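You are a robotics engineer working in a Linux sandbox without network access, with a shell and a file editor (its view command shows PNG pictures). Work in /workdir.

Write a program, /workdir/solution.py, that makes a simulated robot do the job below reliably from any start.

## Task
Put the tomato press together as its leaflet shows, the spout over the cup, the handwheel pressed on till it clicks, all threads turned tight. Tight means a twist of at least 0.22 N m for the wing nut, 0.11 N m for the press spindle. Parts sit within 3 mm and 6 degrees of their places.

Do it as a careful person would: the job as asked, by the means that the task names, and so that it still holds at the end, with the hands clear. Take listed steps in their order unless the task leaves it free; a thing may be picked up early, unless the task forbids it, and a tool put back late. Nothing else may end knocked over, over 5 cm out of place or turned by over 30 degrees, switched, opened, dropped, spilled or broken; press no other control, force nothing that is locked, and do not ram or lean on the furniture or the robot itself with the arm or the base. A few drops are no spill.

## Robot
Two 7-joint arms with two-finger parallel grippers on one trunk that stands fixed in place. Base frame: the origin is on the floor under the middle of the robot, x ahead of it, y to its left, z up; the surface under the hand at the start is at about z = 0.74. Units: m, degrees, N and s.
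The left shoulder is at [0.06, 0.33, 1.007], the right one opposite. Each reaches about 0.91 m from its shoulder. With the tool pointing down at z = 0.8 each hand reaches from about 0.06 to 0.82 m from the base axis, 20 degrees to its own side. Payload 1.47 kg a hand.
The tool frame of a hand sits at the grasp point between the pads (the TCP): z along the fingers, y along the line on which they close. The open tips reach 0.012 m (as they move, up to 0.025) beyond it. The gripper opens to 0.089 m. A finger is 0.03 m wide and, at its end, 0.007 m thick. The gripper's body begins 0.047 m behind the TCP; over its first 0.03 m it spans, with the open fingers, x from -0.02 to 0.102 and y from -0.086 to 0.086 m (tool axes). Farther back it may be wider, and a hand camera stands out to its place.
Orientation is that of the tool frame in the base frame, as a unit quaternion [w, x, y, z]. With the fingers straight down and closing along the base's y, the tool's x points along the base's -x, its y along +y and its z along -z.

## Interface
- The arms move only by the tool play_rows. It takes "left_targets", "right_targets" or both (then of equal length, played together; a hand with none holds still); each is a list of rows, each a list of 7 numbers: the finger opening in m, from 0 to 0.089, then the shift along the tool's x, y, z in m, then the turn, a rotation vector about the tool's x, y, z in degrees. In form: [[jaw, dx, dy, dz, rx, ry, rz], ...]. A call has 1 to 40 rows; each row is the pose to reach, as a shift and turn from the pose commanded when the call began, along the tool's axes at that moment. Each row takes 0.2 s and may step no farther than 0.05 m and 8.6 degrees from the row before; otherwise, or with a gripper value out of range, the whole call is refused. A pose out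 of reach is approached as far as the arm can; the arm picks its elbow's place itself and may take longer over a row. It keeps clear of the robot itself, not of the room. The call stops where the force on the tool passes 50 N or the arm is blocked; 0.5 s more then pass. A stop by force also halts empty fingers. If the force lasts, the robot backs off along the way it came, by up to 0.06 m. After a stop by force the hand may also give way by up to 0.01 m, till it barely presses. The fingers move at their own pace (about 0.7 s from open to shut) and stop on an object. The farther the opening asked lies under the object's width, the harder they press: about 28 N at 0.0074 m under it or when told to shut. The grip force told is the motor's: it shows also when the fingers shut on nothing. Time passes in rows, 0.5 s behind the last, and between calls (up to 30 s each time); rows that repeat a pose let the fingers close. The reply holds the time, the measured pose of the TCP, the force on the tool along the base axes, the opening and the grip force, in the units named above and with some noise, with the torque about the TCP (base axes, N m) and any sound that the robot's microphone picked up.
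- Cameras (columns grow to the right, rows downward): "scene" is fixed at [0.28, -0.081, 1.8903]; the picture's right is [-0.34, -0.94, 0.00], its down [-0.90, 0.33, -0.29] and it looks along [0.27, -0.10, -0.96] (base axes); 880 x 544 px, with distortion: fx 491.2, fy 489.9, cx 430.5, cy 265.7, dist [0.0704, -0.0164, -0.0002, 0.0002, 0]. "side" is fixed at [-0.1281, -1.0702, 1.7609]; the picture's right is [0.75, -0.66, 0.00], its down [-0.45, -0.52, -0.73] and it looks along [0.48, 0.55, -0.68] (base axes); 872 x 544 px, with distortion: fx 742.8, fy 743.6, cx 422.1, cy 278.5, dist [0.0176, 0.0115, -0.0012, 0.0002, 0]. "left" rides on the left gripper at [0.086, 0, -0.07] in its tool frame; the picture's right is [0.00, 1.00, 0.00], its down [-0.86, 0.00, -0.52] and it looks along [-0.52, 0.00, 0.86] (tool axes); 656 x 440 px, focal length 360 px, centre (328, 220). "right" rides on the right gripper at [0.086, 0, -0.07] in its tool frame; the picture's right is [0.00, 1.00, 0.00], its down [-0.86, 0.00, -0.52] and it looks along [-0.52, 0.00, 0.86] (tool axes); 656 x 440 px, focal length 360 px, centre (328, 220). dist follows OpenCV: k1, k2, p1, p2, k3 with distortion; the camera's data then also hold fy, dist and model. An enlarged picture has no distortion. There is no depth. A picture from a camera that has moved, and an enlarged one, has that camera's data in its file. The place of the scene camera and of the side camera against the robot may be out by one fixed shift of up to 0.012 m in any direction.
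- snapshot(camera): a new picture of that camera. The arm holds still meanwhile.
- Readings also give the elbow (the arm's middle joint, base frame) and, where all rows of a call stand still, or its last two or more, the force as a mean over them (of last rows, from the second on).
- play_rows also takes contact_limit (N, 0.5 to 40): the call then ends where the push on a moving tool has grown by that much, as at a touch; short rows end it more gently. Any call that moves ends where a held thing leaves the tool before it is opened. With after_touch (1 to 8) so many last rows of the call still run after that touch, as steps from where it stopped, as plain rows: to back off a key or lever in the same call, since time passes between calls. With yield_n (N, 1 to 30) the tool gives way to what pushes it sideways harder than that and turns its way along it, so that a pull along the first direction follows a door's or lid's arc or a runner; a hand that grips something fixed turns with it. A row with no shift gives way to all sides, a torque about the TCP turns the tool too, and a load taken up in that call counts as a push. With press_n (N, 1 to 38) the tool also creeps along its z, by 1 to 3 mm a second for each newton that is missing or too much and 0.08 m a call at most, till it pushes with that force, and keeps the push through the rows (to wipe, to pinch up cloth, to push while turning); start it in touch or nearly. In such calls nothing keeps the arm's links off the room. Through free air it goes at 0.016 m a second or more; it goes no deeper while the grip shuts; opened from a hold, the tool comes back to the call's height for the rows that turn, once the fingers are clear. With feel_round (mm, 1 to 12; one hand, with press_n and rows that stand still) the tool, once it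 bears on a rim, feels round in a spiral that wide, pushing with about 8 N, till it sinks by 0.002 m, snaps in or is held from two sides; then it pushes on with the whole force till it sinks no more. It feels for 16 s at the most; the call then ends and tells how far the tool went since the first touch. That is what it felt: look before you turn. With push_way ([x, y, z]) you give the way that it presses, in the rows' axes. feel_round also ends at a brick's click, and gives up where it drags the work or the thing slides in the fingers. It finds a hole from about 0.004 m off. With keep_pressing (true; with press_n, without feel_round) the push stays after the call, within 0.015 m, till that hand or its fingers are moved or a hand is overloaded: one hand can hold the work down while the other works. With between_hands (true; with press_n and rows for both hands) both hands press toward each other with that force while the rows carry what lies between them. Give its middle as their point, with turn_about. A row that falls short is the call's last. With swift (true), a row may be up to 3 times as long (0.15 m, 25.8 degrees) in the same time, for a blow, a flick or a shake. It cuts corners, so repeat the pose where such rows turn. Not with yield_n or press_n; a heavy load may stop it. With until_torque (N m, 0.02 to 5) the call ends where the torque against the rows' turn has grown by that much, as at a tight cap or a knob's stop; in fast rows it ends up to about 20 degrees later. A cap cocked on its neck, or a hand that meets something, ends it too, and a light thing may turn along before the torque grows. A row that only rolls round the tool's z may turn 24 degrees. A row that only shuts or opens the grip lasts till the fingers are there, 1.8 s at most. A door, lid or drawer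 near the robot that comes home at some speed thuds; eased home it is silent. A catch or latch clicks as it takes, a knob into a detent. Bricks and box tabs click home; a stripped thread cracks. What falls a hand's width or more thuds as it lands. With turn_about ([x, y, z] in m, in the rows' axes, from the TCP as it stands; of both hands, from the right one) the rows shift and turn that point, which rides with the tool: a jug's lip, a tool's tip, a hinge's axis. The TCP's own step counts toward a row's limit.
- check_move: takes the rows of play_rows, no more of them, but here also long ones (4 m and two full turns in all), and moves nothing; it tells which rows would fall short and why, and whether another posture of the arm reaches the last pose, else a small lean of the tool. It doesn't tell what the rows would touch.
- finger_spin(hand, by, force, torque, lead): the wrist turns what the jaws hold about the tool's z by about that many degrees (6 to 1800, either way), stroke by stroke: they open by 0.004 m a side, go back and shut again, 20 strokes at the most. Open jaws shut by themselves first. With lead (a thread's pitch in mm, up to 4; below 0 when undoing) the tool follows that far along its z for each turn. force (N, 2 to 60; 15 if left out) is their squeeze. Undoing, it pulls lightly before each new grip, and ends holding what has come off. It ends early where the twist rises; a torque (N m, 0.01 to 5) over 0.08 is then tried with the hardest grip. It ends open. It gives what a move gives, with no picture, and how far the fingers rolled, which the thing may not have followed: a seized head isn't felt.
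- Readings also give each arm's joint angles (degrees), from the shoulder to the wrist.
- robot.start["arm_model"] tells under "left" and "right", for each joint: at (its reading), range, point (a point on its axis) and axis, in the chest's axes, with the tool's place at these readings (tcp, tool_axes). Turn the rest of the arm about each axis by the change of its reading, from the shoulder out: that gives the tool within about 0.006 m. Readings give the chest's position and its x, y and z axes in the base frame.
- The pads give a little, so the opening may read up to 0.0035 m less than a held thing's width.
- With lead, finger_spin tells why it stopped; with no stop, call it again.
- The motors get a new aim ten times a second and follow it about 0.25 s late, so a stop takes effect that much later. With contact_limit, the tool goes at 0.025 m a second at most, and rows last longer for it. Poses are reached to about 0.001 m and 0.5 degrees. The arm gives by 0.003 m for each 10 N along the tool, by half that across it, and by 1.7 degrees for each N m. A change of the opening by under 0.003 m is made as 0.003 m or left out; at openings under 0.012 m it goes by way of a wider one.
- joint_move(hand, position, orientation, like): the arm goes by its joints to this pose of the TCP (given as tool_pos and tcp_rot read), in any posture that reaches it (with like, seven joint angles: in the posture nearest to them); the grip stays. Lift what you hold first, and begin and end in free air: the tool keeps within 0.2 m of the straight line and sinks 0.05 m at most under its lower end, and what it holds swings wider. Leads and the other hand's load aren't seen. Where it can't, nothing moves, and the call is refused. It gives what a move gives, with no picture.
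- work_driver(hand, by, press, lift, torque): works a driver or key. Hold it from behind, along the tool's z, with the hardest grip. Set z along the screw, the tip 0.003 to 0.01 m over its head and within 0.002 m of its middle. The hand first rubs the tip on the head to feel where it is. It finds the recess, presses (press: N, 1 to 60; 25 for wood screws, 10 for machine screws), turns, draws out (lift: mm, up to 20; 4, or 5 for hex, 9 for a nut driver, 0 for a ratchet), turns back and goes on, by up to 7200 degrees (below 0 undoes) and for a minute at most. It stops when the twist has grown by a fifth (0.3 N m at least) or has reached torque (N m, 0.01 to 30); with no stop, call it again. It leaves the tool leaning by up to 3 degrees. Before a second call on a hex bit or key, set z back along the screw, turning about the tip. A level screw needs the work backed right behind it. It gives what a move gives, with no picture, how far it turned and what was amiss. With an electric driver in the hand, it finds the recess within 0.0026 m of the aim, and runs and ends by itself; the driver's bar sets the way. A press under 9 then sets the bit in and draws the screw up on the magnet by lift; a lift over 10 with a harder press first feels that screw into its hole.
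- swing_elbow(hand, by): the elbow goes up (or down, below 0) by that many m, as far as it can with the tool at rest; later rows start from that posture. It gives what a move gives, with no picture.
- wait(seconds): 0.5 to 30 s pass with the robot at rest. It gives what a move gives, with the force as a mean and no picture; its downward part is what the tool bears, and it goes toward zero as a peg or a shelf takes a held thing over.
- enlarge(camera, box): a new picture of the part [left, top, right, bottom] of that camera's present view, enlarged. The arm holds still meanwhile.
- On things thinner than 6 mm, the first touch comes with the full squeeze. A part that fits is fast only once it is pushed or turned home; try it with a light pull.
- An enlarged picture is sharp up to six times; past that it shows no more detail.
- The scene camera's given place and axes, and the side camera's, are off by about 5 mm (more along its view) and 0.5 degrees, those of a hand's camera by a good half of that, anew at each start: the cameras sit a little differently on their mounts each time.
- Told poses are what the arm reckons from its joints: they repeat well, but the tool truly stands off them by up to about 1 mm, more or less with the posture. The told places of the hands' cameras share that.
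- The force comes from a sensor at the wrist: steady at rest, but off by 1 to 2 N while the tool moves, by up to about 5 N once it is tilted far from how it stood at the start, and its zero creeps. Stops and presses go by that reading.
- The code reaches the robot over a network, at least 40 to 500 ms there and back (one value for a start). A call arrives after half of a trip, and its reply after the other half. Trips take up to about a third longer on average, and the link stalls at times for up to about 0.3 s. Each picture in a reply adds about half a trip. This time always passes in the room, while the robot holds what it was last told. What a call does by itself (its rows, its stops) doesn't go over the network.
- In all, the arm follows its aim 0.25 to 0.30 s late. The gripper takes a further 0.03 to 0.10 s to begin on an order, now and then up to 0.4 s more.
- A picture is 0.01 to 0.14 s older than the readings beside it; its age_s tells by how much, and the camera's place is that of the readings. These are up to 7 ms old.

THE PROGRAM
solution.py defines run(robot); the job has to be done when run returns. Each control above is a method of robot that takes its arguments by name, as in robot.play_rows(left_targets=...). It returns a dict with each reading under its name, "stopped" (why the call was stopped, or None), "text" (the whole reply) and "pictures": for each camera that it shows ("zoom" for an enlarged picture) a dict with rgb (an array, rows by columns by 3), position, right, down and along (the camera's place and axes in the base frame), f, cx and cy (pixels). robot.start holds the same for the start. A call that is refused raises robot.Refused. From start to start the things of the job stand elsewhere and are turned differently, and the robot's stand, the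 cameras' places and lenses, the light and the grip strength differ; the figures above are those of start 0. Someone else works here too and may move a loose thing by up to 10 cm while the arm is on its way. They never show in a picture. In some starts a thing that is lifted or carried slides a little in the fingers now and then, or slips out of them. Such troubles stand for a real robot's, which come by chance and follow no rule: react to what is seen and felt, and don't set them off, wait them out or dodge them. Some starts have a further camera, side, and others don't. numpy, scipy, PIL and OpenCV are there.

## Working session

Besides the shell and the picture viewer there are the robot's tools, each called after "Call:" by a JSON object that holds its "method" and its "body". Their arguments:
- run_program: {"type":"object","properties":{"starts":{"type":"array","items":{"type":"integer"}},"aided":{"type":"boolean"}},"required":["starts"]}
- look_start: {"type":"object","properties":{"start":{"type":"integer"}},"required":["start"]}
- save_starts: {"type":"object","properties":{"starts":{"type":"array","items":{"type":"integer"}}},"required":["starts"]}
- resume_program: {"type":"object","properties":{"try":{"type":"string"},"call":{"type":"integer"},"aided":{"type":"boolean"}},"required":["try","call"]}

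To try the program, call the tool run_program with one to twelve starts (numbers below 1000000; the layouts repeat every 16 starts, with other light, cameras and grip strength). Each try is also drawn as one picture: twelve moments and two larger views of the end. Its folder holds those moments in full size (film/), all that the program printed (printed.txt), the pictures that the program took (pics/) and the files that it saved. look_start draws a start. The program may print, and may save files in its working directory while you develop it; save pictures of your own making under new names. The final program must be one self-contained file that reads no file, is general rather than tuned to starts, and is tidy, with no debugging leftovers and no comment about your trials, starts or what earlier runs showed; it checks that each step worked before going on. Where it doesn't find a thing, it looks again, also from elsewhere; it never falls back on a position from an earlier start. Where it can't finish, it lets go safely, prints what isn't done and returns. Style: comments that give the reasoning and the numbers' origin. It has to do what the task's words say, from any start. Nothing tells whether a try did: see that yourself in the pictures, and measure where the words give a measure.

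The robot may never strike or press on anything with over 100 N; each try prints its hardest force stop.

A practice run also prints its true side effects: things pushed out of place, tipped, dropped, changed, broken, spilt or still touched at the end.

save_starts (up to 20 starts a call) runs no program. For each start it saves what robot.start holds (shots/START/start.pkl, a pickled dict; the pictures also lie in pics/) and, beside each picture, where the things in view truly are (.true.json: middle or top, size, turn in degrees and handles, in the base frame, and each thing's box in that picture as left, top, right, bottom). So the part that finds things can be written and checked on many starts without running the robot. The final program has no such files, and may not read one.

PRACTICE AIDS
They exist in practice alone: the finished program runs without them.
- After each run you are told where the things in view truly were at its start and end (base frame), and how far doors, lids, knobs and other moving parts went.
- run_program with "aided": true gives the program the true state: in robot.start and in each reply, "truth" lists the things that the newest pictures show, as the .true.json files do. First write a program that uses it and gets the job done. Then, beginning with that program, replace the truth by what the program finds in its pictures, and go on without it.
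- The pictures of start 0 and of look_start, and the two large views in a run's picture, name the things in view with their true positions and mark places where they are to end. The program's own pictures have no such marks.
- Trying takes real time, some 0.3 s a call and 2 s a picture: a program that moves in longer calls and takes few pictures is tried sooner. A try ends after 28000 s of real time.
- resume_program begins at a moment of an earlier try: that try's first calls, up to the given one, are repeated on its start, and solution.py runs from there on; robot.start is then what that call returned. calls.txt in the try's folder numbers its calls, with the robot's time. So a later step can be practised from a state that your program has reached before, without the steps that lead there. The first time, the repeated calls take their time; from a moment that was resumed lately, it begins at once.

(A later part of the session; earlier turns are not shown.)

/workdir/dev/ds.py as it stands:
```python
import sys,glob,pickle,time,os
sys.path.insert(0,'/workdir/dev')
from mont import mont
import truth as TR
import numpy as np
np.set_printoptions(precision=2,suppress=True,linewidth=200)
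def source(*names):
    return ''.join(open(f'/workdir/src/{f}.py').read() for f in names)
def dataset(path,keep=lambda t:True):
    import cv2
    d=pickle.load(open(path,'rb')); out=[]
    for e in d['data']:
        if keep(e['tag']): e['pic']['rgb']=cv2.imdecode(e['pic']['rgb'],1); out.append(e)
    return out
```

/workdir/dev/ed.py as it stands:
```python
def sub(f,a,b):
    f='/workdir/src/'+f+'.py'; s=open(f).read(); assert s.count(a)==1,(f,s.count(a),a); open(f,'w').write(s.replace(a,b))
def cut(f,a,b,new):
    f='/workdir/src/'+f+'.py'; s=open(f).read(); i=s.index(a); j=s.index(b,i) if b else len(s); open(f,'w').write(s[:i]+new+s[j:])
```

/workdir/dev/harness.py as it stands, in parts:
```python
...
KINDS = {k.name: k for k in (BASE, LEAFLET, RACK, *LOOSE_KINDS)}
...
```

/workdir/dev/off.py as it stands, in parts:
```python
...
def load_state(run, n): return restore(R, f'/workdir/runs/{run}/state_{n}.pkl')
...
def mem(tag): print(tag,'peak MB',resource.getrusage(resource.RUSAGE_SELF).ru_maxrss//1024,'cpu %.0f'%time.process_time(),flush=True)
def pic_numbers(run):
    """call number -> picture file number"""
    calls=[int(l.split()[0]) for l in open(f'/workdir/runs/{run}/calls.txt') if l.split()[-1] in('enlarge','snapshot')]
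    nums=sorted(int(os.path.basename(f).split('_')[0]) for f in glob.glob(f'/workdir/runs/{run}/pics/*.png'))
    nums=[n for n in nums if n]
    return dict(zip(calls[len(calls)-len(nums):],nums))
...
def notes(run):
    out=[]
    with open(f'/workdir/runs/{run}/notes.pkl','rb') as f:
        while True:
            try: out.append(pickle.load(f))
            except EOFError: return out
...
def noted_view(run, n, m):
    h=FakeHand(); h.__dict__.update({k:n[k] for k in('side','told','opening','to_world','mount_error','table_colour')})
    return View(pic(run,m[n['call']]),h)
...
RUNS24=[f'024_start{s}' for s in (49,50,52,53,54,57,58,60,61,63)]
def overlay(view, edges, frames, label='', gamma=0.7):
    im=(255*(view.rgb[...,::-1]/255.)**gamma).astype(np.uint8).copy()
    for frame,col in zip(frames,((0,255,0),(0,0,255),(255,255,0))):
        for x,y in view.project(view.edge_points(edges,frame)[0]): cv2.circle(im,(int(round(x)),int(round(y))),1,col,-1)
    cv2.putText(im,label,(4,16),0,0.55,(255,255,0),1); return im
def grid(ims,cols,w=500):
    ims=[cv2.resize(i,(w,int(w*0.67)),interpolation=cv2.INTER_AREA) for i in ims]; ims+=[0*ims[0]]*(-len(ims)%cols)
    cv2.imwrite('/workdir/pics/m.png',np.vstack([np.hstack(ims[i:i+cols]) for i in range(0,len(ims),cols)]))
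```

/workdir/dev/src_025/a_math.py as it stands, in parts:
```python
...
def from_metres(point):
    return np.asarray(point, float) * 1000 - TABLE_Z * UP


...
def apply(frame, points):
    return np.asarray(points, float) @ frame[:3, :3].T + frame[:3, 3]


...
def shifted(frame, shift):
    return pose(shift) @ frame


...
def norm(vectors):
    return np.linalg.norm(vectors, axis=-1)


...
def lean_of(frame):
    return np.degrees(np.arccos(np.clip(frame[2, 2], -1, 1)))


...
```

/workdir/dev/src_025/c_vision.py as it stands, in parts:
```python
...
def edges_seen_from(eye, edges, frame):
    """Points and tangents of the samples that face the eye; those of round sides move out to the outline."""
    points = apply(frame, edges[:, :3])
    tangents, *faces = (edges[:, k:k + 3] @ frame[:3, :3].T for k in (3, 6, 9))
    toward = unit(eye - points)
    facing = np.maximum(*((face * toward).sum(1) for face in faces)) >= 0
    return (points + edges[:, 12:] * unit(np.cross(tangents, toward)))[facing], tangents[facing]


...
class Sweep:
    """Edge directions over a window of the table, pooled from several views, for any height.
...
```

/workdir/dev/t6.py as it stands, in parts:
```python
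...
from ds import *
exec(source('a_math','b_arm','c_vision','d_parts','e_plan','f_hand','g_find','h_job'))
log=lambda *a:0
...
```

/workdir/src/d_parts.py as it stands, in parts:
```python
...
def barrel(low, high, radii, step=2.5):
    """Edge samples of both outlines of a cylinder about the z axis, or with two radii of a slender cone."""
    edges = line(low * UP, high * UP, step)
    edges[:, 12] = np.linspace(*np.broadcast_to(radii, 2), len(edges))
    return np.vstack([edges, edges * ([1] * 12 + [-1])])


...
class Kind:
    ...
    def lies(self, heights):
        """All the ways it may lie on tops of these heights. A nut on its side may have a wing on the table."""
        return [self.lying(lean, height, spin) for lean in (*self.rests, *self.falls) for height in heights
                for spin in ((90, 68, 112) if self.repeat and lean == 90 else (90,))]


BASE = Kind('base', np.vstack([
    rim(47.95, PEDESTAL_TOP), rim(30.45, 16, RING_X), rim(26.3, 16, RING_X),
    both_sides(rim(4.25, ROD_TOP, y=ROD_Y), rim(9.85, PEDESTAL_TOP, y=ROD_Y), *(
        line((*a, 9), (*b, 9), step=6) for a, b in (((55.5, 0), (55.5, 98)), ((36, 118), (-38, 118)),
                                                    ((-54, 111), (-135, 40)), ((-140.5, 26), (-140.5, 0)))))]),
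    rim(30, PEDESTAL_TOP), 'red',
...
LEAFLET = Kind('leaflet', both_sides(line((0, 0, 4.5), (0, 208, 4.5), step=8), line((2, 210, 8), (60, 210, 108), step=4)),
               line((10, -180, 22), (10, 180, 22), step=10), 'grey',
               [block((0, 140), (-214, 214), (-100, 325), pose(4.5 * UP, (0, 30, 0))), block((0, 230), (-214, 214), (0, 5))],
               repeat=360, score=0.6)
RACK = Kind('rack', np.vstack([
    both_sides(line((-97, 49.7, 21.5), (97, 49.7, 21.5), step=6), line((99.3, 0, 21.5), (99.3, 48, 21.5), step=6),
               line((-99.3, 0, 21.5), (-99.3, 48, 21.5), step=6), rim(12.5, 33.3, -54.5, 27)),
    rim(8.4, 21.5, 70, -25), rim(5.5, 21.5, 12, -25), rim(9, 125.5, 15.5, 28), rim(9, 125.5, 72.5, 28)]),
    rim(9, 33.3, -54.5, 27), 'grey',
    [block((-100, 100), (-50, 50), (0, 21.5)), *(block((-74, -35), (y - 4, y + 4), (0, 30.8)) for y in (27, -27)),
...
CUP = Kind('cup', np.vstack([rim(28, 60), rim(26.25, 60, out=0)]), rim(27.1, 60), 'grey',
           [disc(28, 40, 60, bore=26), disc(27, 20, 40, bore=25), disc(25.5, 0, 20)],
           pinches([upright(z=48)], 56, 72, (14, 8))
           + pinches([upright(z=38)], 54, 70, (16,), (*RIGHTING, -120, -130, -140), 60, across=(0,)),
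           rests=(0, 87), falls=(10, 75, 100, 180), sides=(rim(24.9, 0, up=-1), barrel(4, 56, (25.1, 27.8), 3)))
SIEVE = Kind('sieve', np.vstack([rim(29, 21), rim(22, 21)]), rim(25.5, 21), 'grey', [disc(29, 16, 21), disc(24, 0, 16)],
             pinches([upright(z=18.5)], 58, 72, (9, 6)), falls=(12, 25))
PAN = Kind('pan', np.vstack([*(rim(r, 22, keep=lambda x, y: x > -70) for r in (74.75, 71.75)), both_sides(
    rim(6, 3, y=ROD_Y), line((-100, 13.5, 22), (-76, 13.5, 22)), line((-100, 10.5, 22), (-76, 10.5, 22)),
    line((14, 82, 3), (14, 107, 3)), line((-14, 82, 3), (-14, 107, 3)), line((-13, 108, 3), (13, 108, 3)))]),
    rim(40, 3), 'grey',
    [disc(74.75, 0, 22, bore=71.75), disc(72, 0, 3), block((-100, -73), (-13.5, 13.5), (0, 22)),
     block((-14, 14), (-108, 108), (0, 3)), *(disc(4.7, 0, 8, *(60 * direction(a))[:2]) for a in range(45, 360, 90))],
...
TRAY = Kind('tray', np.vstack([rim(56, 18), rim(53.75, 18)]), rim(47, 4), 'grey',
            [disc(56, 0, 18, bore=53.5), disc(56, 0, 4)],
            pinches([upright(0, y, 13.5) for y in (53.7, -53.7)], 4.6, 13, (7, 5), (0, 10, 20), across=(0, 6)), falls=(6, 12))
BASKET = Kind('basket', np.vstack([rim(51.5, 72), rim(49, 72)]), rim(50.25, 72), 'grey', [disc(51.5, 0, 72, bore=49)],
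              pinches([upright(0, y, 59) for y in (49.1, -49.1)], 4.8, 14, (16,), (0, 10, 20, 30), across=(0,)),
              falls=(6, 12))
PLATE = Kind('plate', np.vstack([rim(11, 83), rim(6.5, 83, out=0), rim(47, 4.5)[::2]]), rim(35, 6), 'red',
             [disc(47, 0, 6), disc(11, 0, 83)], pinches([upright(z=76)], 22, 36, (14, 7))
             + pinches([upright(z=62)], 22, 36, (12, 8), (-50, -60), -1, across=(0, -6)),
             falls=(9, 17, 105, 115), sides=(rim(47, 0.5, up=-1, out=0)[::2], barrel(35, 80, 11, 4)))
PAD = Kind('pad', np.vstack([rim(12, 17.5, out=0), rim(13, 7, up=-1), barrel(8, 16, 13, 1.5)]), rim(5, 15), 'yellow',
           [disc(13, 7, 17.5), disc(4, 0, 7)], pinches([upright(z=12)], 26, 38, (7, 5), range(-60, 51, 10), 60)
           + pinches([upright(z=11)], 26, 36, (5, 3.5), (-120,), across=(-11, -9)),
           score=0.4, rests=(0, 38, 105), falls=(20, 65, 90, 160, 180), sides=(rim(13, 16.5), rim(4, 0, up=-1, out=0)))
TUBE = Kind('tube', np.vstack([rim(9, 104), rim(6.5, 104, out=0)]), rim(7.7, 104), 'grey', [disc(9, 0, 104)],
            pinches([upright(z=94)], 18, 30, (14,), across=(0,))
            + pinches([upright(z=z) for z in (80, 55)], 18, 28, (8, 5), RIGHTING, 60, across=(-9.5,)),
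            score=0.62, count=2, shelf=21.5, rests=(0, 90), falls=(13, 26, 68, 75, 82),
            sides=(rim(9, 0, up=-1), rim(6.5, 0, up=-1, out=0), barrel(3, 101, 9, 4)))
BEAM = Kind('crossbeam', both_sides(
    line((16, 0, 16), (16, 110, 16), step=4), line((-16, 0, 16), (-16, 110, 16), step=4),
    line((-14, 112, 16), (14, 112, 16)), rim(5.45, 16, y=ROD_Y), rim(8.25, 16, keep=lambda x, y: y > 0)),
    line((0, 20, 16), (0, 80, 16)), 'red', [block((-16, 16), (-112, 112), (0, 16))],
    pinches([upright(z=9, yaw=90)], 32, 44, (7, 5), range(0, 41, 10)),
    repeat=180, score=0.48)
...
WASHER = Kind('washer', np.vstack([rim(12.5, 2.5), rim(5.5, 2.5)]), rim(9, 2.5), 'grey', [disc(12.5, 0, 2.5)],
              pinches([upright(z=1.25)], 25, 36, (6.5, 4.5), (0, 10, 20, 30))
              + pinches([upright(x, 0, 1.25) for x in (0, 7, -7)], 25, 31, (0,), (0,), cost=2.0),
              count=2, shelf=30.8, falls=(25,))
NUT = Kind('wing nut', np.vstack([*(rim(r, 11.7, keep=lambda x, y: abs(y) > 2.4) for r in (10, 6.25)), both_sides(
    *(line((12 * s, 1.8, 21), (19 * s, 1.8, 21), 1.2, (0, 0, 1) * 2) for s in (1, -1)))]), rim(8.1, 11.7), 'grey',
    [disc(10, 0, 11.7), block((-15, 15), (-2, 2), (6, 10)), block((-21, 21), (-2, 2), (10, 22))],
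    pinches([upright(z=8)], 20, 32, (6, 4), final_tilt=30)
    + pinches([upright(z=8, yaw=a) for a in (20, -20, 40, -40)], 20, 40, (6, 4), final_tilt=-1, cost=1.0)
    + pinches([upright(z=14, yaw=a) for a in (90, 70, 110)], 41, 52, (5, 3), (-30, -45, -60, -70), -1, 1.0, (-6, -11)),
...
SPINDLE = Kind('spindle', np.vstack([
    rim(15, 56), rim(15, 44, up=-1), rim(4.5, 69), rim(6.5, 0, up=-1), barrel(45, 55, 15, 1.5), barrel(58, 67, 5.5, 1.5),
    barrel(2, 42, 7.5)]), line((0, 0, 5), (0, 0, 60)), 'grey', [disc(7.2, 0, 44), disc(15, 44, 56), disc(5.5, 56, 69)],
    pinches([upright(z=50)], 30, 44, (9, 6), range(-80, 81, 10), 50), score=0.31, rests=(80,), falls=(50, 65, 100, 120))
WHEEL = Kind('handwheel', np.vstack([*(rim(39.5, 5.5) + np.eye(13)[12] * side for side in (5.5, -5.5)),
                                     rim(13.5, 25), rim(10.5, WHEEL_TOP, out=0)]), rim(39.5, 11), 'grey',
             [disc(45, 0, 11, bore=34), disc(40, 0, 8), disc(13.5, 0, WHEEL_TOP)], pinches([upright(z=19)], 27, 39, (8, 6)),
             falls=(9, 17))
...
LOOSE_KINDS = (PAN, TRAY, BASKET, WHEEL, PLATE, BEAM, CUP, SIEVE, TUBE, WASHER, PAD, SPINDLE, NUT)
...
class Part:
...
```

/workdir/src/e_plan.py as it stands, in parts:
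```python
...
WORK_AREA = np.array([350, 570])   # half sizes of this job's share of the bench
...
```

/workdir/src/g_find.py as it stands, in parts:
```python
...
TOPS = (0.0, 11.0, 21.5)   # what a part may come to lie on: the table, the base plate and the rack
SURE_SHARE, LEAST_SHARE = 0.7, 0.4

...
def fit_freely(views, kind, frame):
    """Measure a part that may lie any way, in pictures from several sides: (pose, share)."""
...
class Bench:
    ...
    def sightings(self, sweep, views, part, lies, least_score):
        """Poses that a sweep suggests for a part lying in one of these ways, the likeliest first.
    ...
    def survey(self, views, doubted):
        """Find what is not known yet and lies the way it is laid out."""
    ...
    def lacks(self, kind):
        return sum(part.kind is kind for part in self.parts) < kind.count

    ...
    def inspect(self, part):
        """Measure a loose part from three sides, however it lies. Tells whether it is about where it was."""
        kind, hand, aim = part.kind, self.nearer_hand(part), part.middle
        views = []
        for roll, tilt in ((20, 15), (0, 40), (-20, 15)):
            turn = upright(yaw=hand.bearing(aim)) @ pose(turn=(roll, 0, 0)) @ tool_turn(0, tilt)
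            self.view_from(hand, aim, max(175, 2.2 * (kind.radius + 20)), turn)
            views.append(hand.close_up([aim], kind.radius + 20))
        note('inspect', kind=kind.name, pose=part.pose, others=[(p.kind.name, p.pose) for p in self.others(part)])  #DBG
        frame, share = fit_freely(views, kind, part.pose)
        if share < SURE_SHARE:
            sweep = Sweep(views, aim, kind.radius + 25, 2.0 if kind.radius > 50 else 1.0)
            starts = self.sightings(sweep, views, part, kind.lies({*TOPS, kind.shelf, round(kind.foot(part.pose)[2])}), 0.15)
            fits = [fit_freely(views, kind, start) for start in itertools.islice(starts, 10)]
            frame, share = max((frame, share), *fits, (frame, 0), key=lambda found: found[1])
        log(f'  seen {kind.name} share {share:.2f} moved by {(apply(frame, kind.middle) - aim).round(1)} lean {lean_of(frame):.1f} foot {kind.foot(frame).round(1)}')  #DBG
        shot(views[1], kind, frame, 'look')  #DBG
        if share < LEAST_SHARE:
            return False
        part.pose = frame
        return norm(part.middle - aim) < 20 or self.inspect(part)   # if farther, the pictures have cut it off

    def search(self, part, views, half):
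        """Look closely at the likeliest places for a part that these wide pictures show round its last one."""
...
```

```bash
cd /workdir; cat > dev/i1.py <<'EOF'
from off import *
log=lambda *a:0; note=lambda *a,**k:0
rng=np.random.default_rng(0); ims=[]; want=sys.argv[1].split(',')
for run in RUNS24:
    job,st=load_state(run,'dropped'); job.parts=[p for p in job.parts if p.kind in(BASE,LEAFLET,RACK)]
    N=notes(run); m=pic_numbers(run); L=[(N[i-1],n) for i,n in enumerate(N) if n['tag']=='landed']
    for a,b in zip(L[::2],L[1::2]):
        n=a[1]; kind=KINDS[n['kind']]
        if n['kind']!=b[1]['kind'] or not(want==['all'] or kind.name[:4] in want): continue
        views=[noted_view(run,x[0],m) for x in(a,b)]; c=n['centre']; t0=time.process_time()
        part=Part(kind,shifted(kind.usual,(*(c[:2]+rng.normal(0,4,2)),0))); aim=part.middle
        frame,share=fit_freely(views,kind,part.pose); s0=share
        sweep=Sweep(views,aim,kind.radius+25,2.0 if kind.radius>50 else 1.0)
        starts=job.sightings(sweep,views,part,kind.lies({*TOPS,kind.shelf}),0.15)
        fits=[fit_freely(views,kind,s) for s in itertools.islice(starts,10)]
        frame,share=max((frame,share),*fits,(frame,0),key=lambda f:f[1])
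        e=apply(frame,kind.middle)-c; t=n['truth']['tilt']; l=lean_of(frame)
        if kind in(TUBE,WASHER): t=min(t,180-t); l=min(l,180-l)
        bad=abs(l-t)>5 or norm(e)>5
        print(run[-2:],n['call'],kind.name,'tilt',t,'got %.0f'%l,e.round(0),'share %.2f first %.2f'%(share,s0),'rank',[f[1] for f in fits].index(share) if share!=s0 else '-','%.0fs'%(time.process_time()-t0),'BAD' if bad else '')
        ims.append(overlay(views[0],kind.all_edges,[frame],f'{run[-2:]} {n["call"]} {t} {l:.0f} {share:.2f}'))
grid(ims[:30],6,330)
EOF
python3 dev/i1.py cup,pad,wing,plat,hand | sort -k3,3 -s
```

```text
49 124 cup tilt 91 got 100 [-12.  -9.  13.] share 0.53 first 0.23 rank 3 3s BAD
50 120 cup tilt 87 got 81 [-1. -1.  4.] share 0.50 first 0.20 rank 0 2s BAD
52 122 cup tilt 87 got 97 [-1.  2. -1.] share 0.57 first 0.11 rank 0 3s BAD
53 122 cup tilt 87 got 86 [-13.   5.   1.] share 0.44 first 0.08 rank 0 3s BAD
54 122 cup tilt 87 got 99 [5. 2. 9.] share 0.35 first 0.10 rank 1 3s BAD
57 122 cup tilt 180 got 180 [-1. -1.  0.] share 0.65 first 0.25 rank 0 3s 
60 123 cup tilt 87 got 88 [-16.  -4.   0.] share 0.54 first 0.08 rank 0 3s BAD
61 122 cup tilt 87 got 79 [7. 5. 7.] share 0.58 first 0.14 rank 4 2s BAD
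60 580 handwheel tilt 17 got 16 [ 0. -2.  2.] share 0.85 first 0.45 rank 0 2s 
63 512 handwheel tilt 180 got 14 [-3.  2. 19.] share 0.56 first 0.41 rank 0 2s BAD
[571]     wing nut score 0.58 at [-189. -335.    8.] lean 128
[571]     wing nut score 0.42 at [-190. -336.   10.] lean 90
[571]     wing nut score 0.41 at [-193. -338.   10.] lean 90
[571]     wing nut score 0.36 at [-190. -335.   10.] lean 90
[571]     wing nut score 0.31 at [-179. -346.   10.] lean 90
[571]     wing nut score 0.31 at [-200. -324.    8.] lean 128
[571]     wing nut score 0.30 at [-179. -345.   10.] lean 90
[571]     wing nut score 0.30 at [-194. -323.   10.] lean 90
[571]     wing nut score 0.28 at [-197. -324.   15.] lean 38
[571]     wing nut score 0.27 at [-177. -341.    8.] lean 128
[573]     wing nut score 0.65 at [-252. -188.   10.] lean 90
[573]     wing nut score 0.61 at [-252. -188.   10.] lean 90
[573]     wing nut score 0.60 at [-252. -188.   10.] lean 90
[573]     wing nut score 0.44 at [-252. -188.    8.] lean 128
[573]     wing nut score 0.41 at [-249. -186.   11.] lean 0
[573]     wing nut score 0.38 at [-210. -223.   11.] lean 0
[573]     wing nut score 0.32 at [-238. -198.   10.] lean 90
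[573]     wing nut score 0.31 at [-261. -180.   11.] lean 0
[573]     wing nut score 0.29 at [-252. -190.   15.] lean 38
[573]     wing nut score 0.29 at [-248. -187.   13.] lean 20
[505]     wing nut score 0.63 at [  43. -325.   11.] lean 0
[505]     wing nut score 0.61 at [  24. -325.   10.] lean 90
[505]     wing nut score 0.55 at [  24. -325.   10.] lean 90
[505]     wing nut score 0.49 at [  24. -325.   10.] lean 90
[505]     wing nut score 0.40 at [  42. -324.   13.] lean 20
[505]     wing nut score 0.36 at [  36. -328.   10.] lean 90
[505]     wing nut score 0.35 at [  36. -327.   10.] lean 90
[505]     wing nut score 0.34 at [  48. -326.   15.] lean 38
[505]     wing nut score 0.33 at [  24. -326.    8.] lean 128
[505]     wing nut score 0.33 at [  23. -326.   21.] lean 90
[637]     wing nut score 0.65 at [ 227. -265.   10.] lean 90
[637]     wing nut score 0.55 at [ 227. -264.   10.] lean 90
[637]     wing nut score 0.50 at [ 227. -264.   10.] lean 90
[637]     wing nut score 0.43 at [ 231. -279.   11.] lean 0
[637]     wing nut score 0.38 at [ 233. -263.   11.] lean 0
[637]     wing nut score 0.37 at [ 229. -279.   13.] lean 20
[637]     wing nut score 0.34 at [ 215. -287.   10.] lean 90
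[637]     wing nut score 0.34 at [ 194. -295.   11.] lean 0
[637]     wing nut score 0.33 at [ 229. -264.    8.] lean 128
[637]     wing nut score 0.32 at [ 222. -281.   10.] lean 90
49 299 pad tilt 180 got 170 [-0. -1.  4.] share 0.78 first 0.60 rank 3 1s BAD
50 282 pad tilt 180 got 180 [ 1. -1.  1.] share 0.86 first 0.44 rank 2 1s 
52 292 pad tilt 38 got 37 [ 0.  0. -1.] share 0.97 first 0.69 rank 0 1s 
53 280 pad tilt 180 got 180 [-0. -0. -1.] share 0.82 first 0.33 rank 2 1s 
54 276 pad tilt 180 got 180 [ 1. -1.  2.] share 0.82 first 0.58 rank 2 1s 
57 277 pad tilt 38 got 39 [ 0. -0. -0.] share 0.94 first 0.64 rank 0 1s 
60 305 pad tilt 180 got 170 [-1. -1.  2.] share 0.78 first 0.42 rank 3 1s BAD
61 284 pad tilt 38 got 38 [ 1. -1. -0.] share 0.98 first 0.21 rank 0 1s 
49 266 plate tilt 115 got 116 [-1. -1. -1.] share 0.68 first 0.23 rank 0 2s 
52 262 plate tilt 16 got 16 [0. 0. 1.] share 0.85 first 0.26 rank 0 2s 
58 253 plate tilt 9 got 9 [-0. -2.  2.] share 0.78 first 0.39 rank 0 2s 
60 274 plate tilt 115 got 116 [ 0. -1. -2.] share 0.73 first 0.31 rank 0 2s 
[569]     cup score 0.63 at [-78. -35.  49.] lean 87
[569]     cup score 0.59 at [-68. -45.  38.] lean 87
[569]     cup score 0.59 at [-67. -43.  49.] lean 87
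[569]     cup score 0.56 at [-80. -39.  54.] lean 100
[569]     cup score 0.55 at [-57. -29.  49.] lean 87
[569]     cup score 0.53 at [-57. -32.  38.] lean 87
[569]     cup score 0.51 at [-50. -56.  38.] lean 87
[569]     cup score 0.51 at [-68. -43.  43.] lean 75
[569]     cup score 0.50 at [-70. -47.  44.] lean 100
[569]     cup score 0.49 at [-68. -22.  49.] lean 87
[569]     plate score 0.85 at [ -40. -203.   27.] lean 115
[569]     plate score 0.71 at [ -36. -205.   36.] lean 105
[569]     plate score 0.44 at [ -34. -183.   27.] lean 115
[569]     pad score 0.96 at [  26. -472.    9.] lean 0
[569]     pad score 0.91 at [  23. -471.   10.] lean 20
[569]     pad score 0.80 at [  25. -472.    9.] lean 180
[569]     pad score 0.74 at [  25. -472.   13.] lean 160
[569]     pad score 0.71 at [  24. -471.    9.] lean 38
[569]     pad score 0.43 at [  31. -470.   15.] lean 105
[569]     pad score 0.40 at [  30. -468.   13.] lean 65
[569]     pad score 0.39 at [  28. -471.   13.] lean 90
[569]     pad score 0.34 at [  34. -478.    9.] lean 38
[569]     pad score 0.34 at [  37. -478.   13.] lean 65
[571]     cup score 0.52 at [-226.   20.   32.] lean 75
[571]     cup score 0.50 at [-233.   12.   27.] lean 87
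[571]     cup score 0.49 at [-226.   21.   33.] lean 100
[571]     cup score 0.49 at [-217.    8.   27.] lean 87
[571]     cup score 0.41 at [-220.    9.   33.] lean 100
[571]     cup score 0.40 at [-230.   28.   27.] lean 87
[571]     cup score 0.40 at [-213.   25.   27.] lean 87
[571]     cup score 0.38 at [-214.   26.   32.] lean 75
[571]     cup score 0.37 at [-229.    7.   32.] lean 75
[571]     cup score 0.32 at [-227.   33.   32.] lean 75
[571]     pad score 0.98 at [-178. -243.    9.] lean 0
[571]     pad score 0.90 at [-177. -245.   10.] lean 20
[571]     pad score 0.84 at [-178. -243.    9.] lean 180
[571]     pad score 0.72 at [-178. -243.   13.] lean 160
[571]     pad score 0.71 at [-179. -242.    9.] lean 38
[571]     pad score 0.44 at [-174. -246.   15.] lean 105
[571]     pad score 0.40 at [-175. -247.   13.] lean 65
[571]     pad score 0.38 at [-185. -236.   13.] lean 90
[571]     pad score 0.37 at [-173. -252.   13.] lean 90
[571]     pad score 0.36 at [-186. -249.   13.] lean 90
[594]     cup score 0.65 at [-184.   90.   33.] lean 100
[594]     cup score 0.57 at [-193.   85.   27.] lean 87
[594]     cup score 0.53 at [-204.   72.   27.] lean 87
[594]     cup score 0.53 at [-183.   74.   27.] lean 87
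[594]     cup score 0.52 at [-194.   62.   27.] lean 87
[594]     cup score 0.52 at [-163.  116.   27.] lean 87
[594]     cup score 0.51 at [-199.   76.   32.] lean 75
[594]     cup score 0.48 at [-159.  120.   32.] lean 75
[594]     cup score 0.45 at [-185.   77.   33.] lean 100
[594]     cup score 0.45 at [-149.  111.   32.] lean 75
[594]     plate score 0.83 at [129. -97.  54.] lean 17
[594]     plate score 0.64 at [133. -99.  48.] lean 9
[594]     plate score 0.61 at [117. -95.  36.] lean 105
[594]     plate score 0.53 at [113. -83.  54.] lean 17
[594]     plate score 0.53 at [ 141. -101.   42.] lean 0
[594]     plate score 0.51 at [109. -93.  48.] lean 9
[594]     plate score 0.51 at [109. -89.  38.] lean 115
[594]     plate score 0.50 at [113. -67.  27.] lean 115
[594]     plate score 0.49 at [ 111. -107.   54.] lean 17
[594]     plate score 0.49 at [119. -97.  42.] lean 0
[594]     pad score 0.93 at [-109.  -94.    9.] lean 38
[594]     pad score 0.86 at [-110.  -93.    9.] lean 0
[594]     pad score 0.85 at [-112.  -94.   10.] lean 20
[594]     pad score 0.73 at [-110.  -93.   13.] lean 160
[594]     pad score 0.63 at [-110.  -93.   20.] lean 180
[594]     pad score 0.61 at [-110.  -93.    9.] lean 180
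[594]     pad score 0.51 at [-113.  -90.   15.] lean 105
[594]     pad score 0.50 at [-110.  -93.   13.] lean 65
[594]     pad score 0.47 at [-110.  -93.   13.] lean 90
[594]     pad score 0.38 at [-117.  -85.    9.] lean 38
[543]     cup score 0.62 at [-262.  327.   27.] lean 87
[543]     cup score 0.56 at [-268.  313.   27.] lean 87
[543]     cup score 0.55 at [-253.  313.   27.] lean 87
[543]     cup score 0.52 at [-244.  326.   33.] lean 100
[543]     cup score 0.50 at [-239.  330.   27.] lean 87
[543]     cup score 0.49 at [-256.  327.   32.] lean 75
[543]     cup score 0.48 at [-237.  315.   27.] lean 87
[543]     cup score 0.48 at [-260.  314.   32.] lean 75
[543]     cup score 0.41 at [-234.  329.   32.] lean 75
[543]     cup score 0.39 at [-237.  316.   32.] lean 75
[543]     pad score 0.97 at [  41. -437.    9.] lean 0
[543]     pad score 0.91 at [  40. -439.   10.] lean 20
[543]     pad score 0.81 at [  41. -438.    9.] lean 180
[543]     pad score 0.73 at [  41. -437.   13.] lean 160
[543]     pad score 0.72 at [  39. -438.    9.] lean 38
[543]     pad score 0.41 at [  47. -436.   15.] lean 105
[543]     pad score 0.41 at [  45. -433.   13.] lean 65
[543]     pad score 0.37 at [  41. -434.   13.] lean 90
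[543]     pad score 0.35 at [  51. -437.    9.] lean 38
[543]     pad score 0.35 at [  37. -442.   13.] lean 65
[573]     cup score 0.56 at [-189.   31.   32.] lean 75
[573]     cup score 0.54 at [-178.   37.   33.] lean 100
[573]     cup score 0.53 at [-179.   25.   27.] lean 87
[573]     cup score 0.51 at [-175.   40.   27.] lean 87
[573]     cup score 0.50 at [-186.   44.   32.] lean 75
[573]     cup score 0.49 at [-195.   27.   27.] lean 87
[573]     cup score 0.49 at [-190.   45.   27.] lean 87
[573]     cup score 0.47 at [-184.   25.   33.] lean 100
[573]     cup score 0.43 at [-160.   62.   27.] lean 87
[573]     cup score 0.43 at [-180.    7.   32.] lean 75
[573]     pad score 0.98 at [  11. -445.    9.] lean 0
[573]     pad score 0.91 at [  10. -447.   10.] lean 20
[573]     pad score 0.84 at [  11. -445.    9.] lean 180
[573]     pad score 0.71 at [  10. -445.   13.] lean 160
[573]     pad score 0.70 at [  10. -447.    9.] lean 38
[573]     pad score 0.41 at [  15. -448.   15.] lean 105
[573]     pad score 0.40 at [  10. -446.   13.] lean 65
[573]     pad score 0.37 at [  11. -442.   13.] lean 90
[573]     pad score 0.33 at [  17. -453.   13.] lean 90
[573]     pad score 0.32 at [  20. -455.   13.] lean 65
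[550]     cup score 0.97 at [-173.  248.   30.] lean 180
[550]     cup score 0.48 at [-174.  258.   33.] lean 100
[550]     cup score 0.45 at [-187.  256.   33.] lean 100
[550]     cup score 0.37 at [-164.  257.   27.] lean 87
[550]     cup score 0.36 at [-181.  241.   27.] lean 87
[550]     cup score 0.33 at [-175.  243.   32.] lean 75
[550]     cup score 0.30 at [-177.  245.   33.] lean 100
[550]     cup score 0.29 at [-160.  261.   33.] lean 100
[550]     cup score 0.27 at [-181.  304.   30.] lean 180
[550]     cup score 0.21 at [-187.  239.   30.] lean 180
[550]     pad score 0.92 at [  69. -291.    9.] lean 38
[550]     pad score 0.84 at [  66. -293.   10.] lean 20
[550]     pad score 0.82 at [  69. -293.    9.] lean 0
[550]     pad score 0.70 at [  69. -293.   13.] lean 160
[550]     pad score 0.64 at [  68. -292.    9.] lean 180
[550]     pad score 0.52 at [  69. -293.   13.] lean 65
[550]     pad score 0.47 at [  69. -294.   15.] lean 105
[550]     pad score 0.46 at [  70. -303.    9.] lean 38
[550]     pad score 0.42 at [  69. -296.   13.] lean 90
[550]     pad score 0.34 at [  79. -289.   13.] lean 90
[505]     plate score 0.70 at [ 265. -218.   48.] lean 9
[505]     plate score 0.49 at [ 255. -224.   54.] lean 17
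[505]     plate score 0.47 at [ 261. -222.   42.] lean 0
[505]     plate score 0.47 at [ 257. -204.   54.] lean 17
[505]     plate score 0.38 at [ 251. -212.   36.] lean 105
[505]     plate score 0.37 at [ 273. -234.   54.] lean 17
[505]     plate score 0.36 at [ 239. -190.   54.] lean 17
[505]     plate score 0.35 at [ 249. -180.   48.] lean 9
[505]     plate score 0.34 at [ 255. -176.   54.] lean 17
[505]     plate score 0.34 at [ 255. -184.   27.] lean 115
[637]     cup score 0.57 at [-214.  118.   27.] lean 87
[637]     cup score 0.56 at [-191.  122.   33.] lean 100
[637]     cup score 0.54 at [-200.  110.   27.] lean 87
[637]     cup score 0.53 at [-203.  122.   32.] lean 75
[637]     cup score 0.53 at [-169.  138.   27.] lean 87
[637]     cup score 0.53 at [-178.  149.   27.] lean 87
[637]     cup score 0.53 at [-198.  132.   27.] lean 87
[637]     cup score 0.51 at [-193.  135.   32.] lean 75
[637]     cup score 0.50 at [-201.  112.   33.] lean 100
[637]     cup score 0.49 at [-217.  114.   32.] lean 75
[637]     plate score 0.90 at [ 107. -213.   27.] lean 115
[637]     plate score 0.76 at [ 103. -211.   36.] lean 105
[637]     plate score 0.54 at [ 115. -193.   27.] lean 115
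[637]     plate score 0.53 at [ 113. -193.   36.] lean 105
[637]     plate score 0.44 at [  97. -233.   27.] lean 115
[637]     plate score 0.39 at [ 107. -167.   36.] lean 105
[637]     plate score 0.36 at [ 117. -177.   48.] lean 9
[637]     plate score 0.32 at [ 127. -205.   54.] lean 17
[637]     plate score 0.27 at [ 119. -173.   42.] lean 0
[637]     pad score 0.98 at [-164. -545.    9.] lean 0
[637]     pad score 0.90 at [-164. -547.   10.] lean 20
[637]     pad score 0.80 at [-164. -546.    9.] lean 180
[637]     pad score 0.73 at [-164. -545.   13.] lean 160
[637]     pad score 0.72 at [-163. -544.    9.] lean 38
[637]     pad score 0.47 at [-158. -543.   15.] lean 105
[637]     pad score 0.42 at [-159. -542.   13.] lean 65
[637]     pad score 0.40 at [-156. -552.   13.] lean 90
[637]     pad score 0.38 at [-170. -538.   13.] lean 90
[637]     pad score 0.37 at [-154. -540.   13.] lean 90
[637]     handwheel score 0.76 at [ 175. -237.   29.] lean 17
[637]     handwheel score 0.60 at [ 175. -237.   24.] lean 9
[637]     handwheel score 0.43 at [ 176. -238.   17.] lean 0
[637]     handwheel score 0.41 at [ 162. -234.   29.] lean 17
[637]     handwheel score 0.28 at [ 162. -236.   24.] lean 9
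[637]     handwheel score 0.21 at [ 168. -226.   17.] lean 0
[637]     handwheel score 0.19 at [ 163. -239.   17.] lean 0
[564]     cup score 0.69 at [-181.  284.   33.] lean 100
[564]     cup score 0.56 at [-186.  278.   32.] lean 75
[564]     cup score 0.56 at [-174.  287.   27.] lean 87
[564]     cup score 0.54 at [-188.  290.   27.] lean 87
[564]     cup score 0.52 at [-175.  286.   32.] lean 75
[564]     cup score 0.50 at [-178.  270.   27.] lean 87
[564]     cup score 0.48 at [-193.  274.   27.] lean 87
[564]     cup score 0.48 at [-165.  266.   27.] lean 87
[564]     cup score 0.46 at [-160.  282.   27.] lean 87
[564]     cup score 0.43 at [-169.  272.   32.] lean 75
[564]     pad score 0.94 at [ 108. -167.    9.] lean 38
[564]     pad score 0.86 at [ 105. -165.   10.] lean 20
[564]     pad score 0.79 at [ 107. -165.    9.] lean 0
[564]     pad score 0.72 at [ 108. -165.   13.] lean 160
[564]     pad score 0.60 at [ 107. -166.    9.] lean 180
[564]     pad score 0.50 at [ 108. -165.   13.] lean 65
[564]     pad score 0.48 at [ 108. -164.   15.] lean 105
[564]     pad score 0.44 at [ 107. -155.    9.] lean 38
[564]     pad score 0.41 at [ 110. -165.   13.] lean 90
[564]     pad score 0.40 at [ 108. -178.   13.] lean 90
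[569]     handwheel score 0.44 at [ 160. -286.   29.] lean 17
[569]     handwheel score 0.42 at [ 163. -290.   24.] lean 9
[569]     handwheel score 0.39 at [ 163. -299.   29.] lean 17
[569]     handwheel score 0.38 at [ 162. -294.   17.] lean 0
[569]     handwheel score 0.37 at [ 174. -287.   29.] lean 17
[569]     handwheel score 0.25 at [ 165. -281.   17.] lean 0
50 459 wing nut tilt 128 got 128 [ 1. -0.  2.] share 0.67 first 0.34 rank 0 1s 
54 459 wing nut tilt 90 got 93 [ 1. -0.  2.] share 0.64 first 0.08 rank 1 1s 
58 412 wing nut tilt 87 got 89 [ 0. -2. -1.] share 0.69 first 0.30 rank 1 1s 
60 515 wing nut tilt 90 got 92 [-0. -1. -1.] share 0.75 first 0.33 rank 0 1s 
```

```bash
cd /workdir; cat >> dev/off.py <<'EOF'
def quiet(): globals().update(log=lambda *a:0, note=lambda *a,**k:0)
EOF
sed -i 's/^log=lambda.*/quiet()/' dev/i1.py; python3 dev/i1.py cup >/dev/null
```

```text
(no output)
```

View /workdir/pics/m.png

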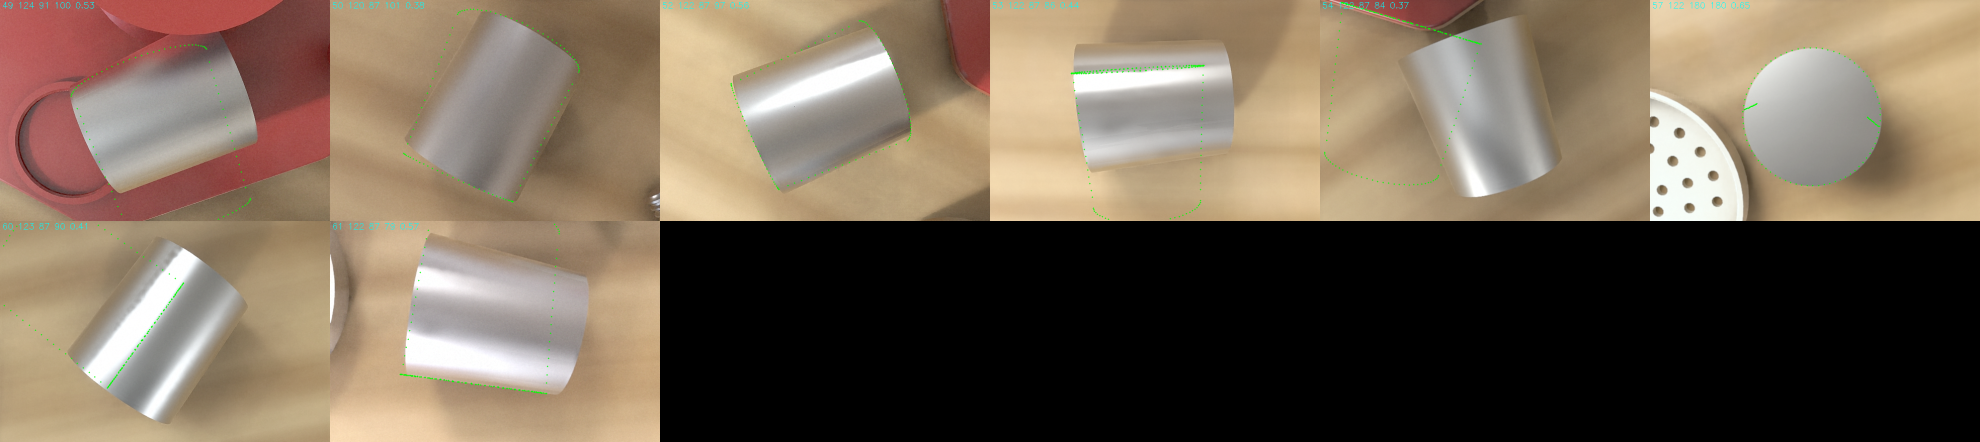

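```bash
cd /workdir; cat > dev/p.py <<'EOF'
from ed import *
sub('c_vision', """    facing = np.maximum(*((face * toward).sum(1) for face in faces)) >= 0
""", """    # What is seen within 10 or 15 degrees of edge-on would crowd many samples onto a few pixels.
    facing = np.maximum(*((face * toward).sum(1) - 0.17 * norm(face) for face in faces)) >= 0
    facing &= abs((tangents * toward).sum(1)) < 0.966
""")
sub('d_parts', "barrel(4, 56, (25.1, 27.8), 3)", "barrel(3, 57, (25.05, 27.85), 2)")
sub('g_find', "SURE_SHARE, LEAST_SHARE = 0.7, 0.4", "SURE_SHARE, LEAST_SHARE = 0.8, 0.4")
EOF
cd dev; python3 p.py; python3 i1.py cup,pad,wing,plat,hand,spin,tube | sort -k3,3 -s | grep -v 'tube tilt 0'| cut -c1-90; python3 i1.py cup >/dev/null
```

```text
49 124 cup tilt 91 got 92 [-0. -1.  1.] share 0.79 first 0.25 rank 0 2s 
50 120 cup tilt 87 got 88 [ 1. -1.  2.] share 0.57 first 0.18 rank 0 2s 
52 122 cup tilt 87 got 87 [-0.  0. -0.] share 0.89 first 0.16 rank 0 2s 
53 122 cup tilt 87 got 87 [3. 0. 0.] share 0.55 first 0.12 rank 0 2s 
54 122 cup tilt 87 got 86 [0. 1. 3.] share 0.73 first 0.14 rank 0 2s 
57 122 cup tilt 180 got 180 [-1. -1.  0.] share 0.94 first 0.21 rank 0 2s 
60 123 cup tilt 87 got 87 [ 0.  0. -0.] share 0.79 first 0.10 rank 0 2s 
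61 122 cup tilt 87 got 87 [1. 1. 0.] share 0.75 first 0.17 rank 0 2s 
60 580 handwheel tilt 17 got 17 [ 0. -2.  2.] share 0.85 first 0.39 rank 0 2s 
63 512 handwheel tilt 180 got 14 [-3.  2. 18.] share 0.58 first 0.39 rank 0 2s BAD
49 299 pad tilt 180 got 165 [ 0. -1.  4.] share 0.77 first 0.67 rank 3 1s BAD
50 282 pad tilt 180 got 180 [ 1. -1.  1.] share 0.95 first 0.43 rank 2 1s 
52 292 pad tilt 38 got 37 [ 0.  0. -1.] share 0.96 first 0.76 rank 0 1s 
53 280 pad tilt 180 got 180 [-0. -0. -1.] share 0.93 first 0.65 rank 2 1s 
54 276 pad tilt 180 got 180 [ 1. -1.  2.] share 0.95 first 0.62 rank 2 1s 
57 277 pad tilt 38 got 39 [ 0. -0.  0.] share 0.95 first 0.64 rank 0 1s 
60 305 pad tilt 180 got 180 [-1. -1. -1.] share 0.81 first 0.41 rank 2 1s 
61 284 pad tilt 38 got 38 [ 1. -1.  0.] share 0.99 first 0.52 rank 0 1s 
49 266 plate tilt 115 got 115 [-1. -1. -1.] share 0.67 first 0.23 rank 0 2s 
52 262 plate tilt 16 got 16 [0. 0. 1.] share 0.87 first 0.29 rank 0 2s 
58 253 plate tilt 9 got 9 [-0. -2.  2.] share 0.78 first 0.34 rank 0 2s 
60 274 plate tilt 115 got 116 [ 0. -1. -2.] share 0.77 first 0.35 rank 0 2s 
49 490 spindle tilt 49 got 49 [ 0. -0.  1.] share 0.64 first 0.36 rank 0 2s 
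50 489 spindle tilt 80 got 80 [ 0. -1.  2.] share 0.56 first 0.24 rank 0 2s 
54 492 spindle tilt 80 got 79 [ 1. -1.  0.] share 0.46 first 0.26 rank 0 2s 
58 447 spindle tilt 80 got 80 [ 0. -1.  1.] share 0.54 first 0.32 rank 0 2s 
60 545 spindle tilt 80 got 81 [-1. -0. -2.] share 0.44 first 0.13 rank 0 2s 
61 482 spindle tilt 80 got 80 [-0. -0.  0.] share 0.65 first 0.17 rank 0 2s 
63 479 spindle tilt 120 got 120 [ 0.  0. -1.] share 0.59 first 0.29 rank 0 2s 
49 331 tube tilt 90 got 88 [-7.  4.  0.] share 0.77 first 0.36 rank 0 2s BAD
49 363 tube tilt 82 got 89 [ 5. -5. -7.] share 0.76 first 0.36 rank 0 2s BAD
50 312 tube tilt 90 got 82 [ 0.  6. -3.] share 0.86 first 0.40 rank 0 2s BAD
50 342 tube tilt 90 got 83 [-1. -0. -3.] share 0.86 first 0.46 rank 0 2s BAD
52 351 tube tilt 90 got 90 [2. 4. 1.] share 0.95 first 0.21 rank 0 2s 
53 343 tube tilt 90 got 82 [  0.  -4. -16.] share 0.77 first 0.21 rank 0 2s BAD
54 308 tube tilt 75 got 89 [  0.  -2. -11.] share 0.76 first 0.18 rank 0 2s BAD
54 339 tube tilt 26 got 0 [25. -5. -9.] share 0.72 first 0.12 rank 4 2s BAD
57 337 tube tilt 71 got 69 [-1. -5.  2.] share 0.72 first 0.30 rank 8 2s BAD
58 317 tube tilt 76 got 88 [  1.  -2. -11.] share 0.83 first 0.43 rank 0 2s BAD
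60 340 tube tilt 76 got 90 [ -1.  -1. -13.] share 0.75 first 0.44 rank 0 2s BAD
50 459 wing nut tilt 128 got 128 [ 1. -0.  1.] share 0.72 first 0.26 rank 0 1s 
54 459 wing nut tilt 90 got 0 [ 44. -35.   3.] share 0.70 first 0.10 rank 3 1s BAD
58 412 wing nut tilt 87 got 89 [ 0. -1. -0.] share 0.66 first 0.33 rank 1 1s 
60 515 wing nut tilt 90 got 92 [-0. -1. -1.] share 0.73 first 0.37 rank 0 1s 
```

View /workdir/pics/m.png

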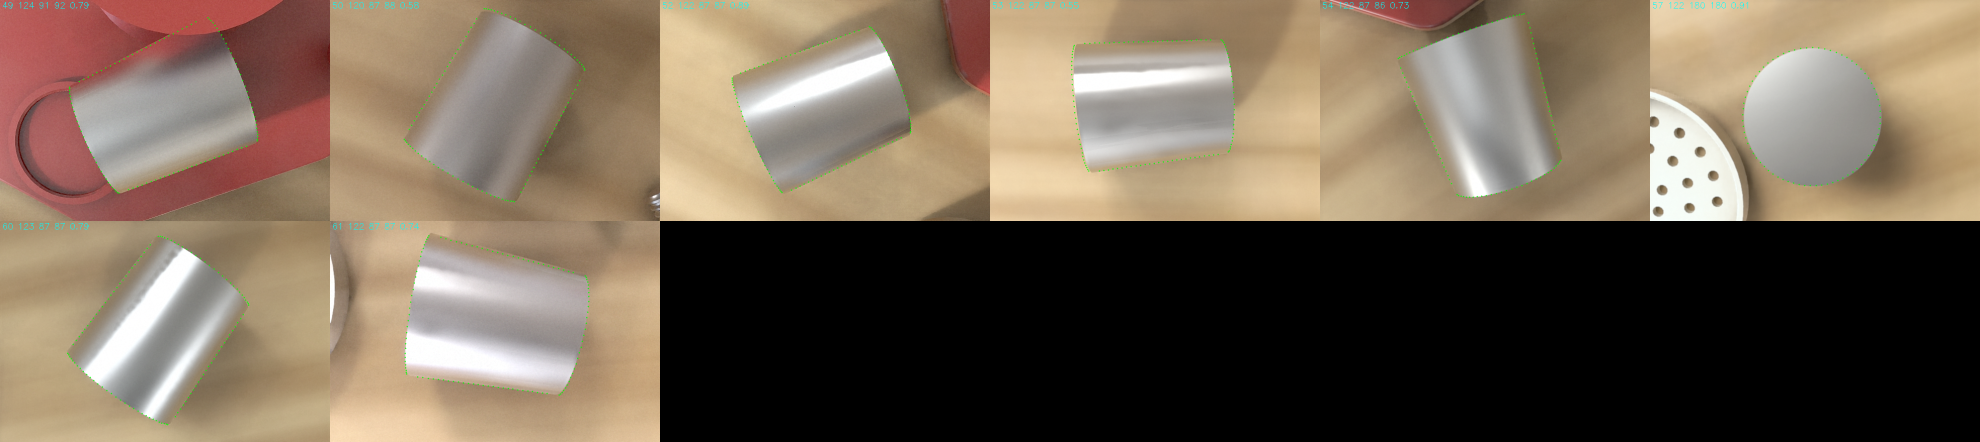

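```bash
cd /workdir; cat > dev/p.py <<'EOF'
from ed import *
sub('g_find', "SURE_SHARE, LEAST_SHARE = 0.8, 0.4", "SURE_SHARE = 0.85          # no wrong lie of a part has this share of its edges in the right places")
sub('g_find', "if share < LEAST_SHARE:", "if share < 0.8 * kind.score:")
EOF
cd dev; python3 p.py; cat > i2.py <<'EOF'
from off import *
quiet()
NAMES={'juice cup':CUP,'seed sieve':SIEVE,'juice pan':PAN,'drain tray':TRAY,'press basket':BASKET,'pressing plate':PLATE,'thrust pad':PAD,'spacer tube':TUBE,'crossbeam':BEAM,'washer':WASHER,'wing nut':NUT,'press spindle':SPINDLE,'handwheel':WHEEL}
for run in [RUNS24[int(a)] for a in sys.argv[1:]]:
    job,st=load_state(run,'dropped'); job.parts=[p for p in job.parts if p.kind in(BASE,LEAFLET,RACK)]
    N=notes(run); m=pic_numbers(run); i=[k for k,n in enumerate(N) if n['tag']=='overview'][0]
    V=[n for n in N[i:] if n['tag']=='view']; views=[noted_view(run,n,m) for n in V]
    T=[(NAMES[t['name']],apply(job.hands[1].to_world,from_metres(t['centre'])),t['tilt']) for t in N[-1]['truth'] if t['name'] in NAMES]
    def near(p): return min([(norm((c-p.middle)[:2]),t) for k,c,t in T if k is p.kind]+[(999,0)])
    t0=time.process_time(); job.survey(views,None); o=run[-2:]+' survey %.0fs:'%(time.process_time()-t0)
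    for p in job.parts[3:]:
        d,t=near(p)
        if d>6 or abs(t-lean_of(p.pose))>3 and p.kind not in(WASHER,): o+=' %s(off %.0f tilt %d)'%(p.kind.name,d,t)
    o+='\n   search:'
    def inspect(p):
        global o
        d,t=near(p); o+=' %s'%('+(t%d/%.0f)'%(t,lean_of(p.pose)) if d<22 else '-'); return d<22
    job.inspect=inspect
    for kind in LOOSE_KINDS:
        while job.lacks(kind):
            t0=time.process_time(); o+=' | '+kind.name; p=Part(kind,kind.usual); ok=job.search(p,views,WORK_AREA+20); o+=' %.0fs'%(time.process_time()-t0)
            if not ok: o+=' MISSED '+str([(c.round().tolist(),t) for k,c,t in T if k is kind]); break
            job.parts.append(p)
    print(o,flush=True)
mem('')
EOF
(python3 i2.py 0 1 2 3 4 > /tmp/a.txt 2>&1 & python3 i2.py 5 6 7 8 9 > /tmp/b.txt 2>&1; wait); cat /tmp/a.txt /tmp/b.txt
```

```text
Still running in the background as job /tmp/bash_jobs.1000/0fb626691350 (pid 15604).
```

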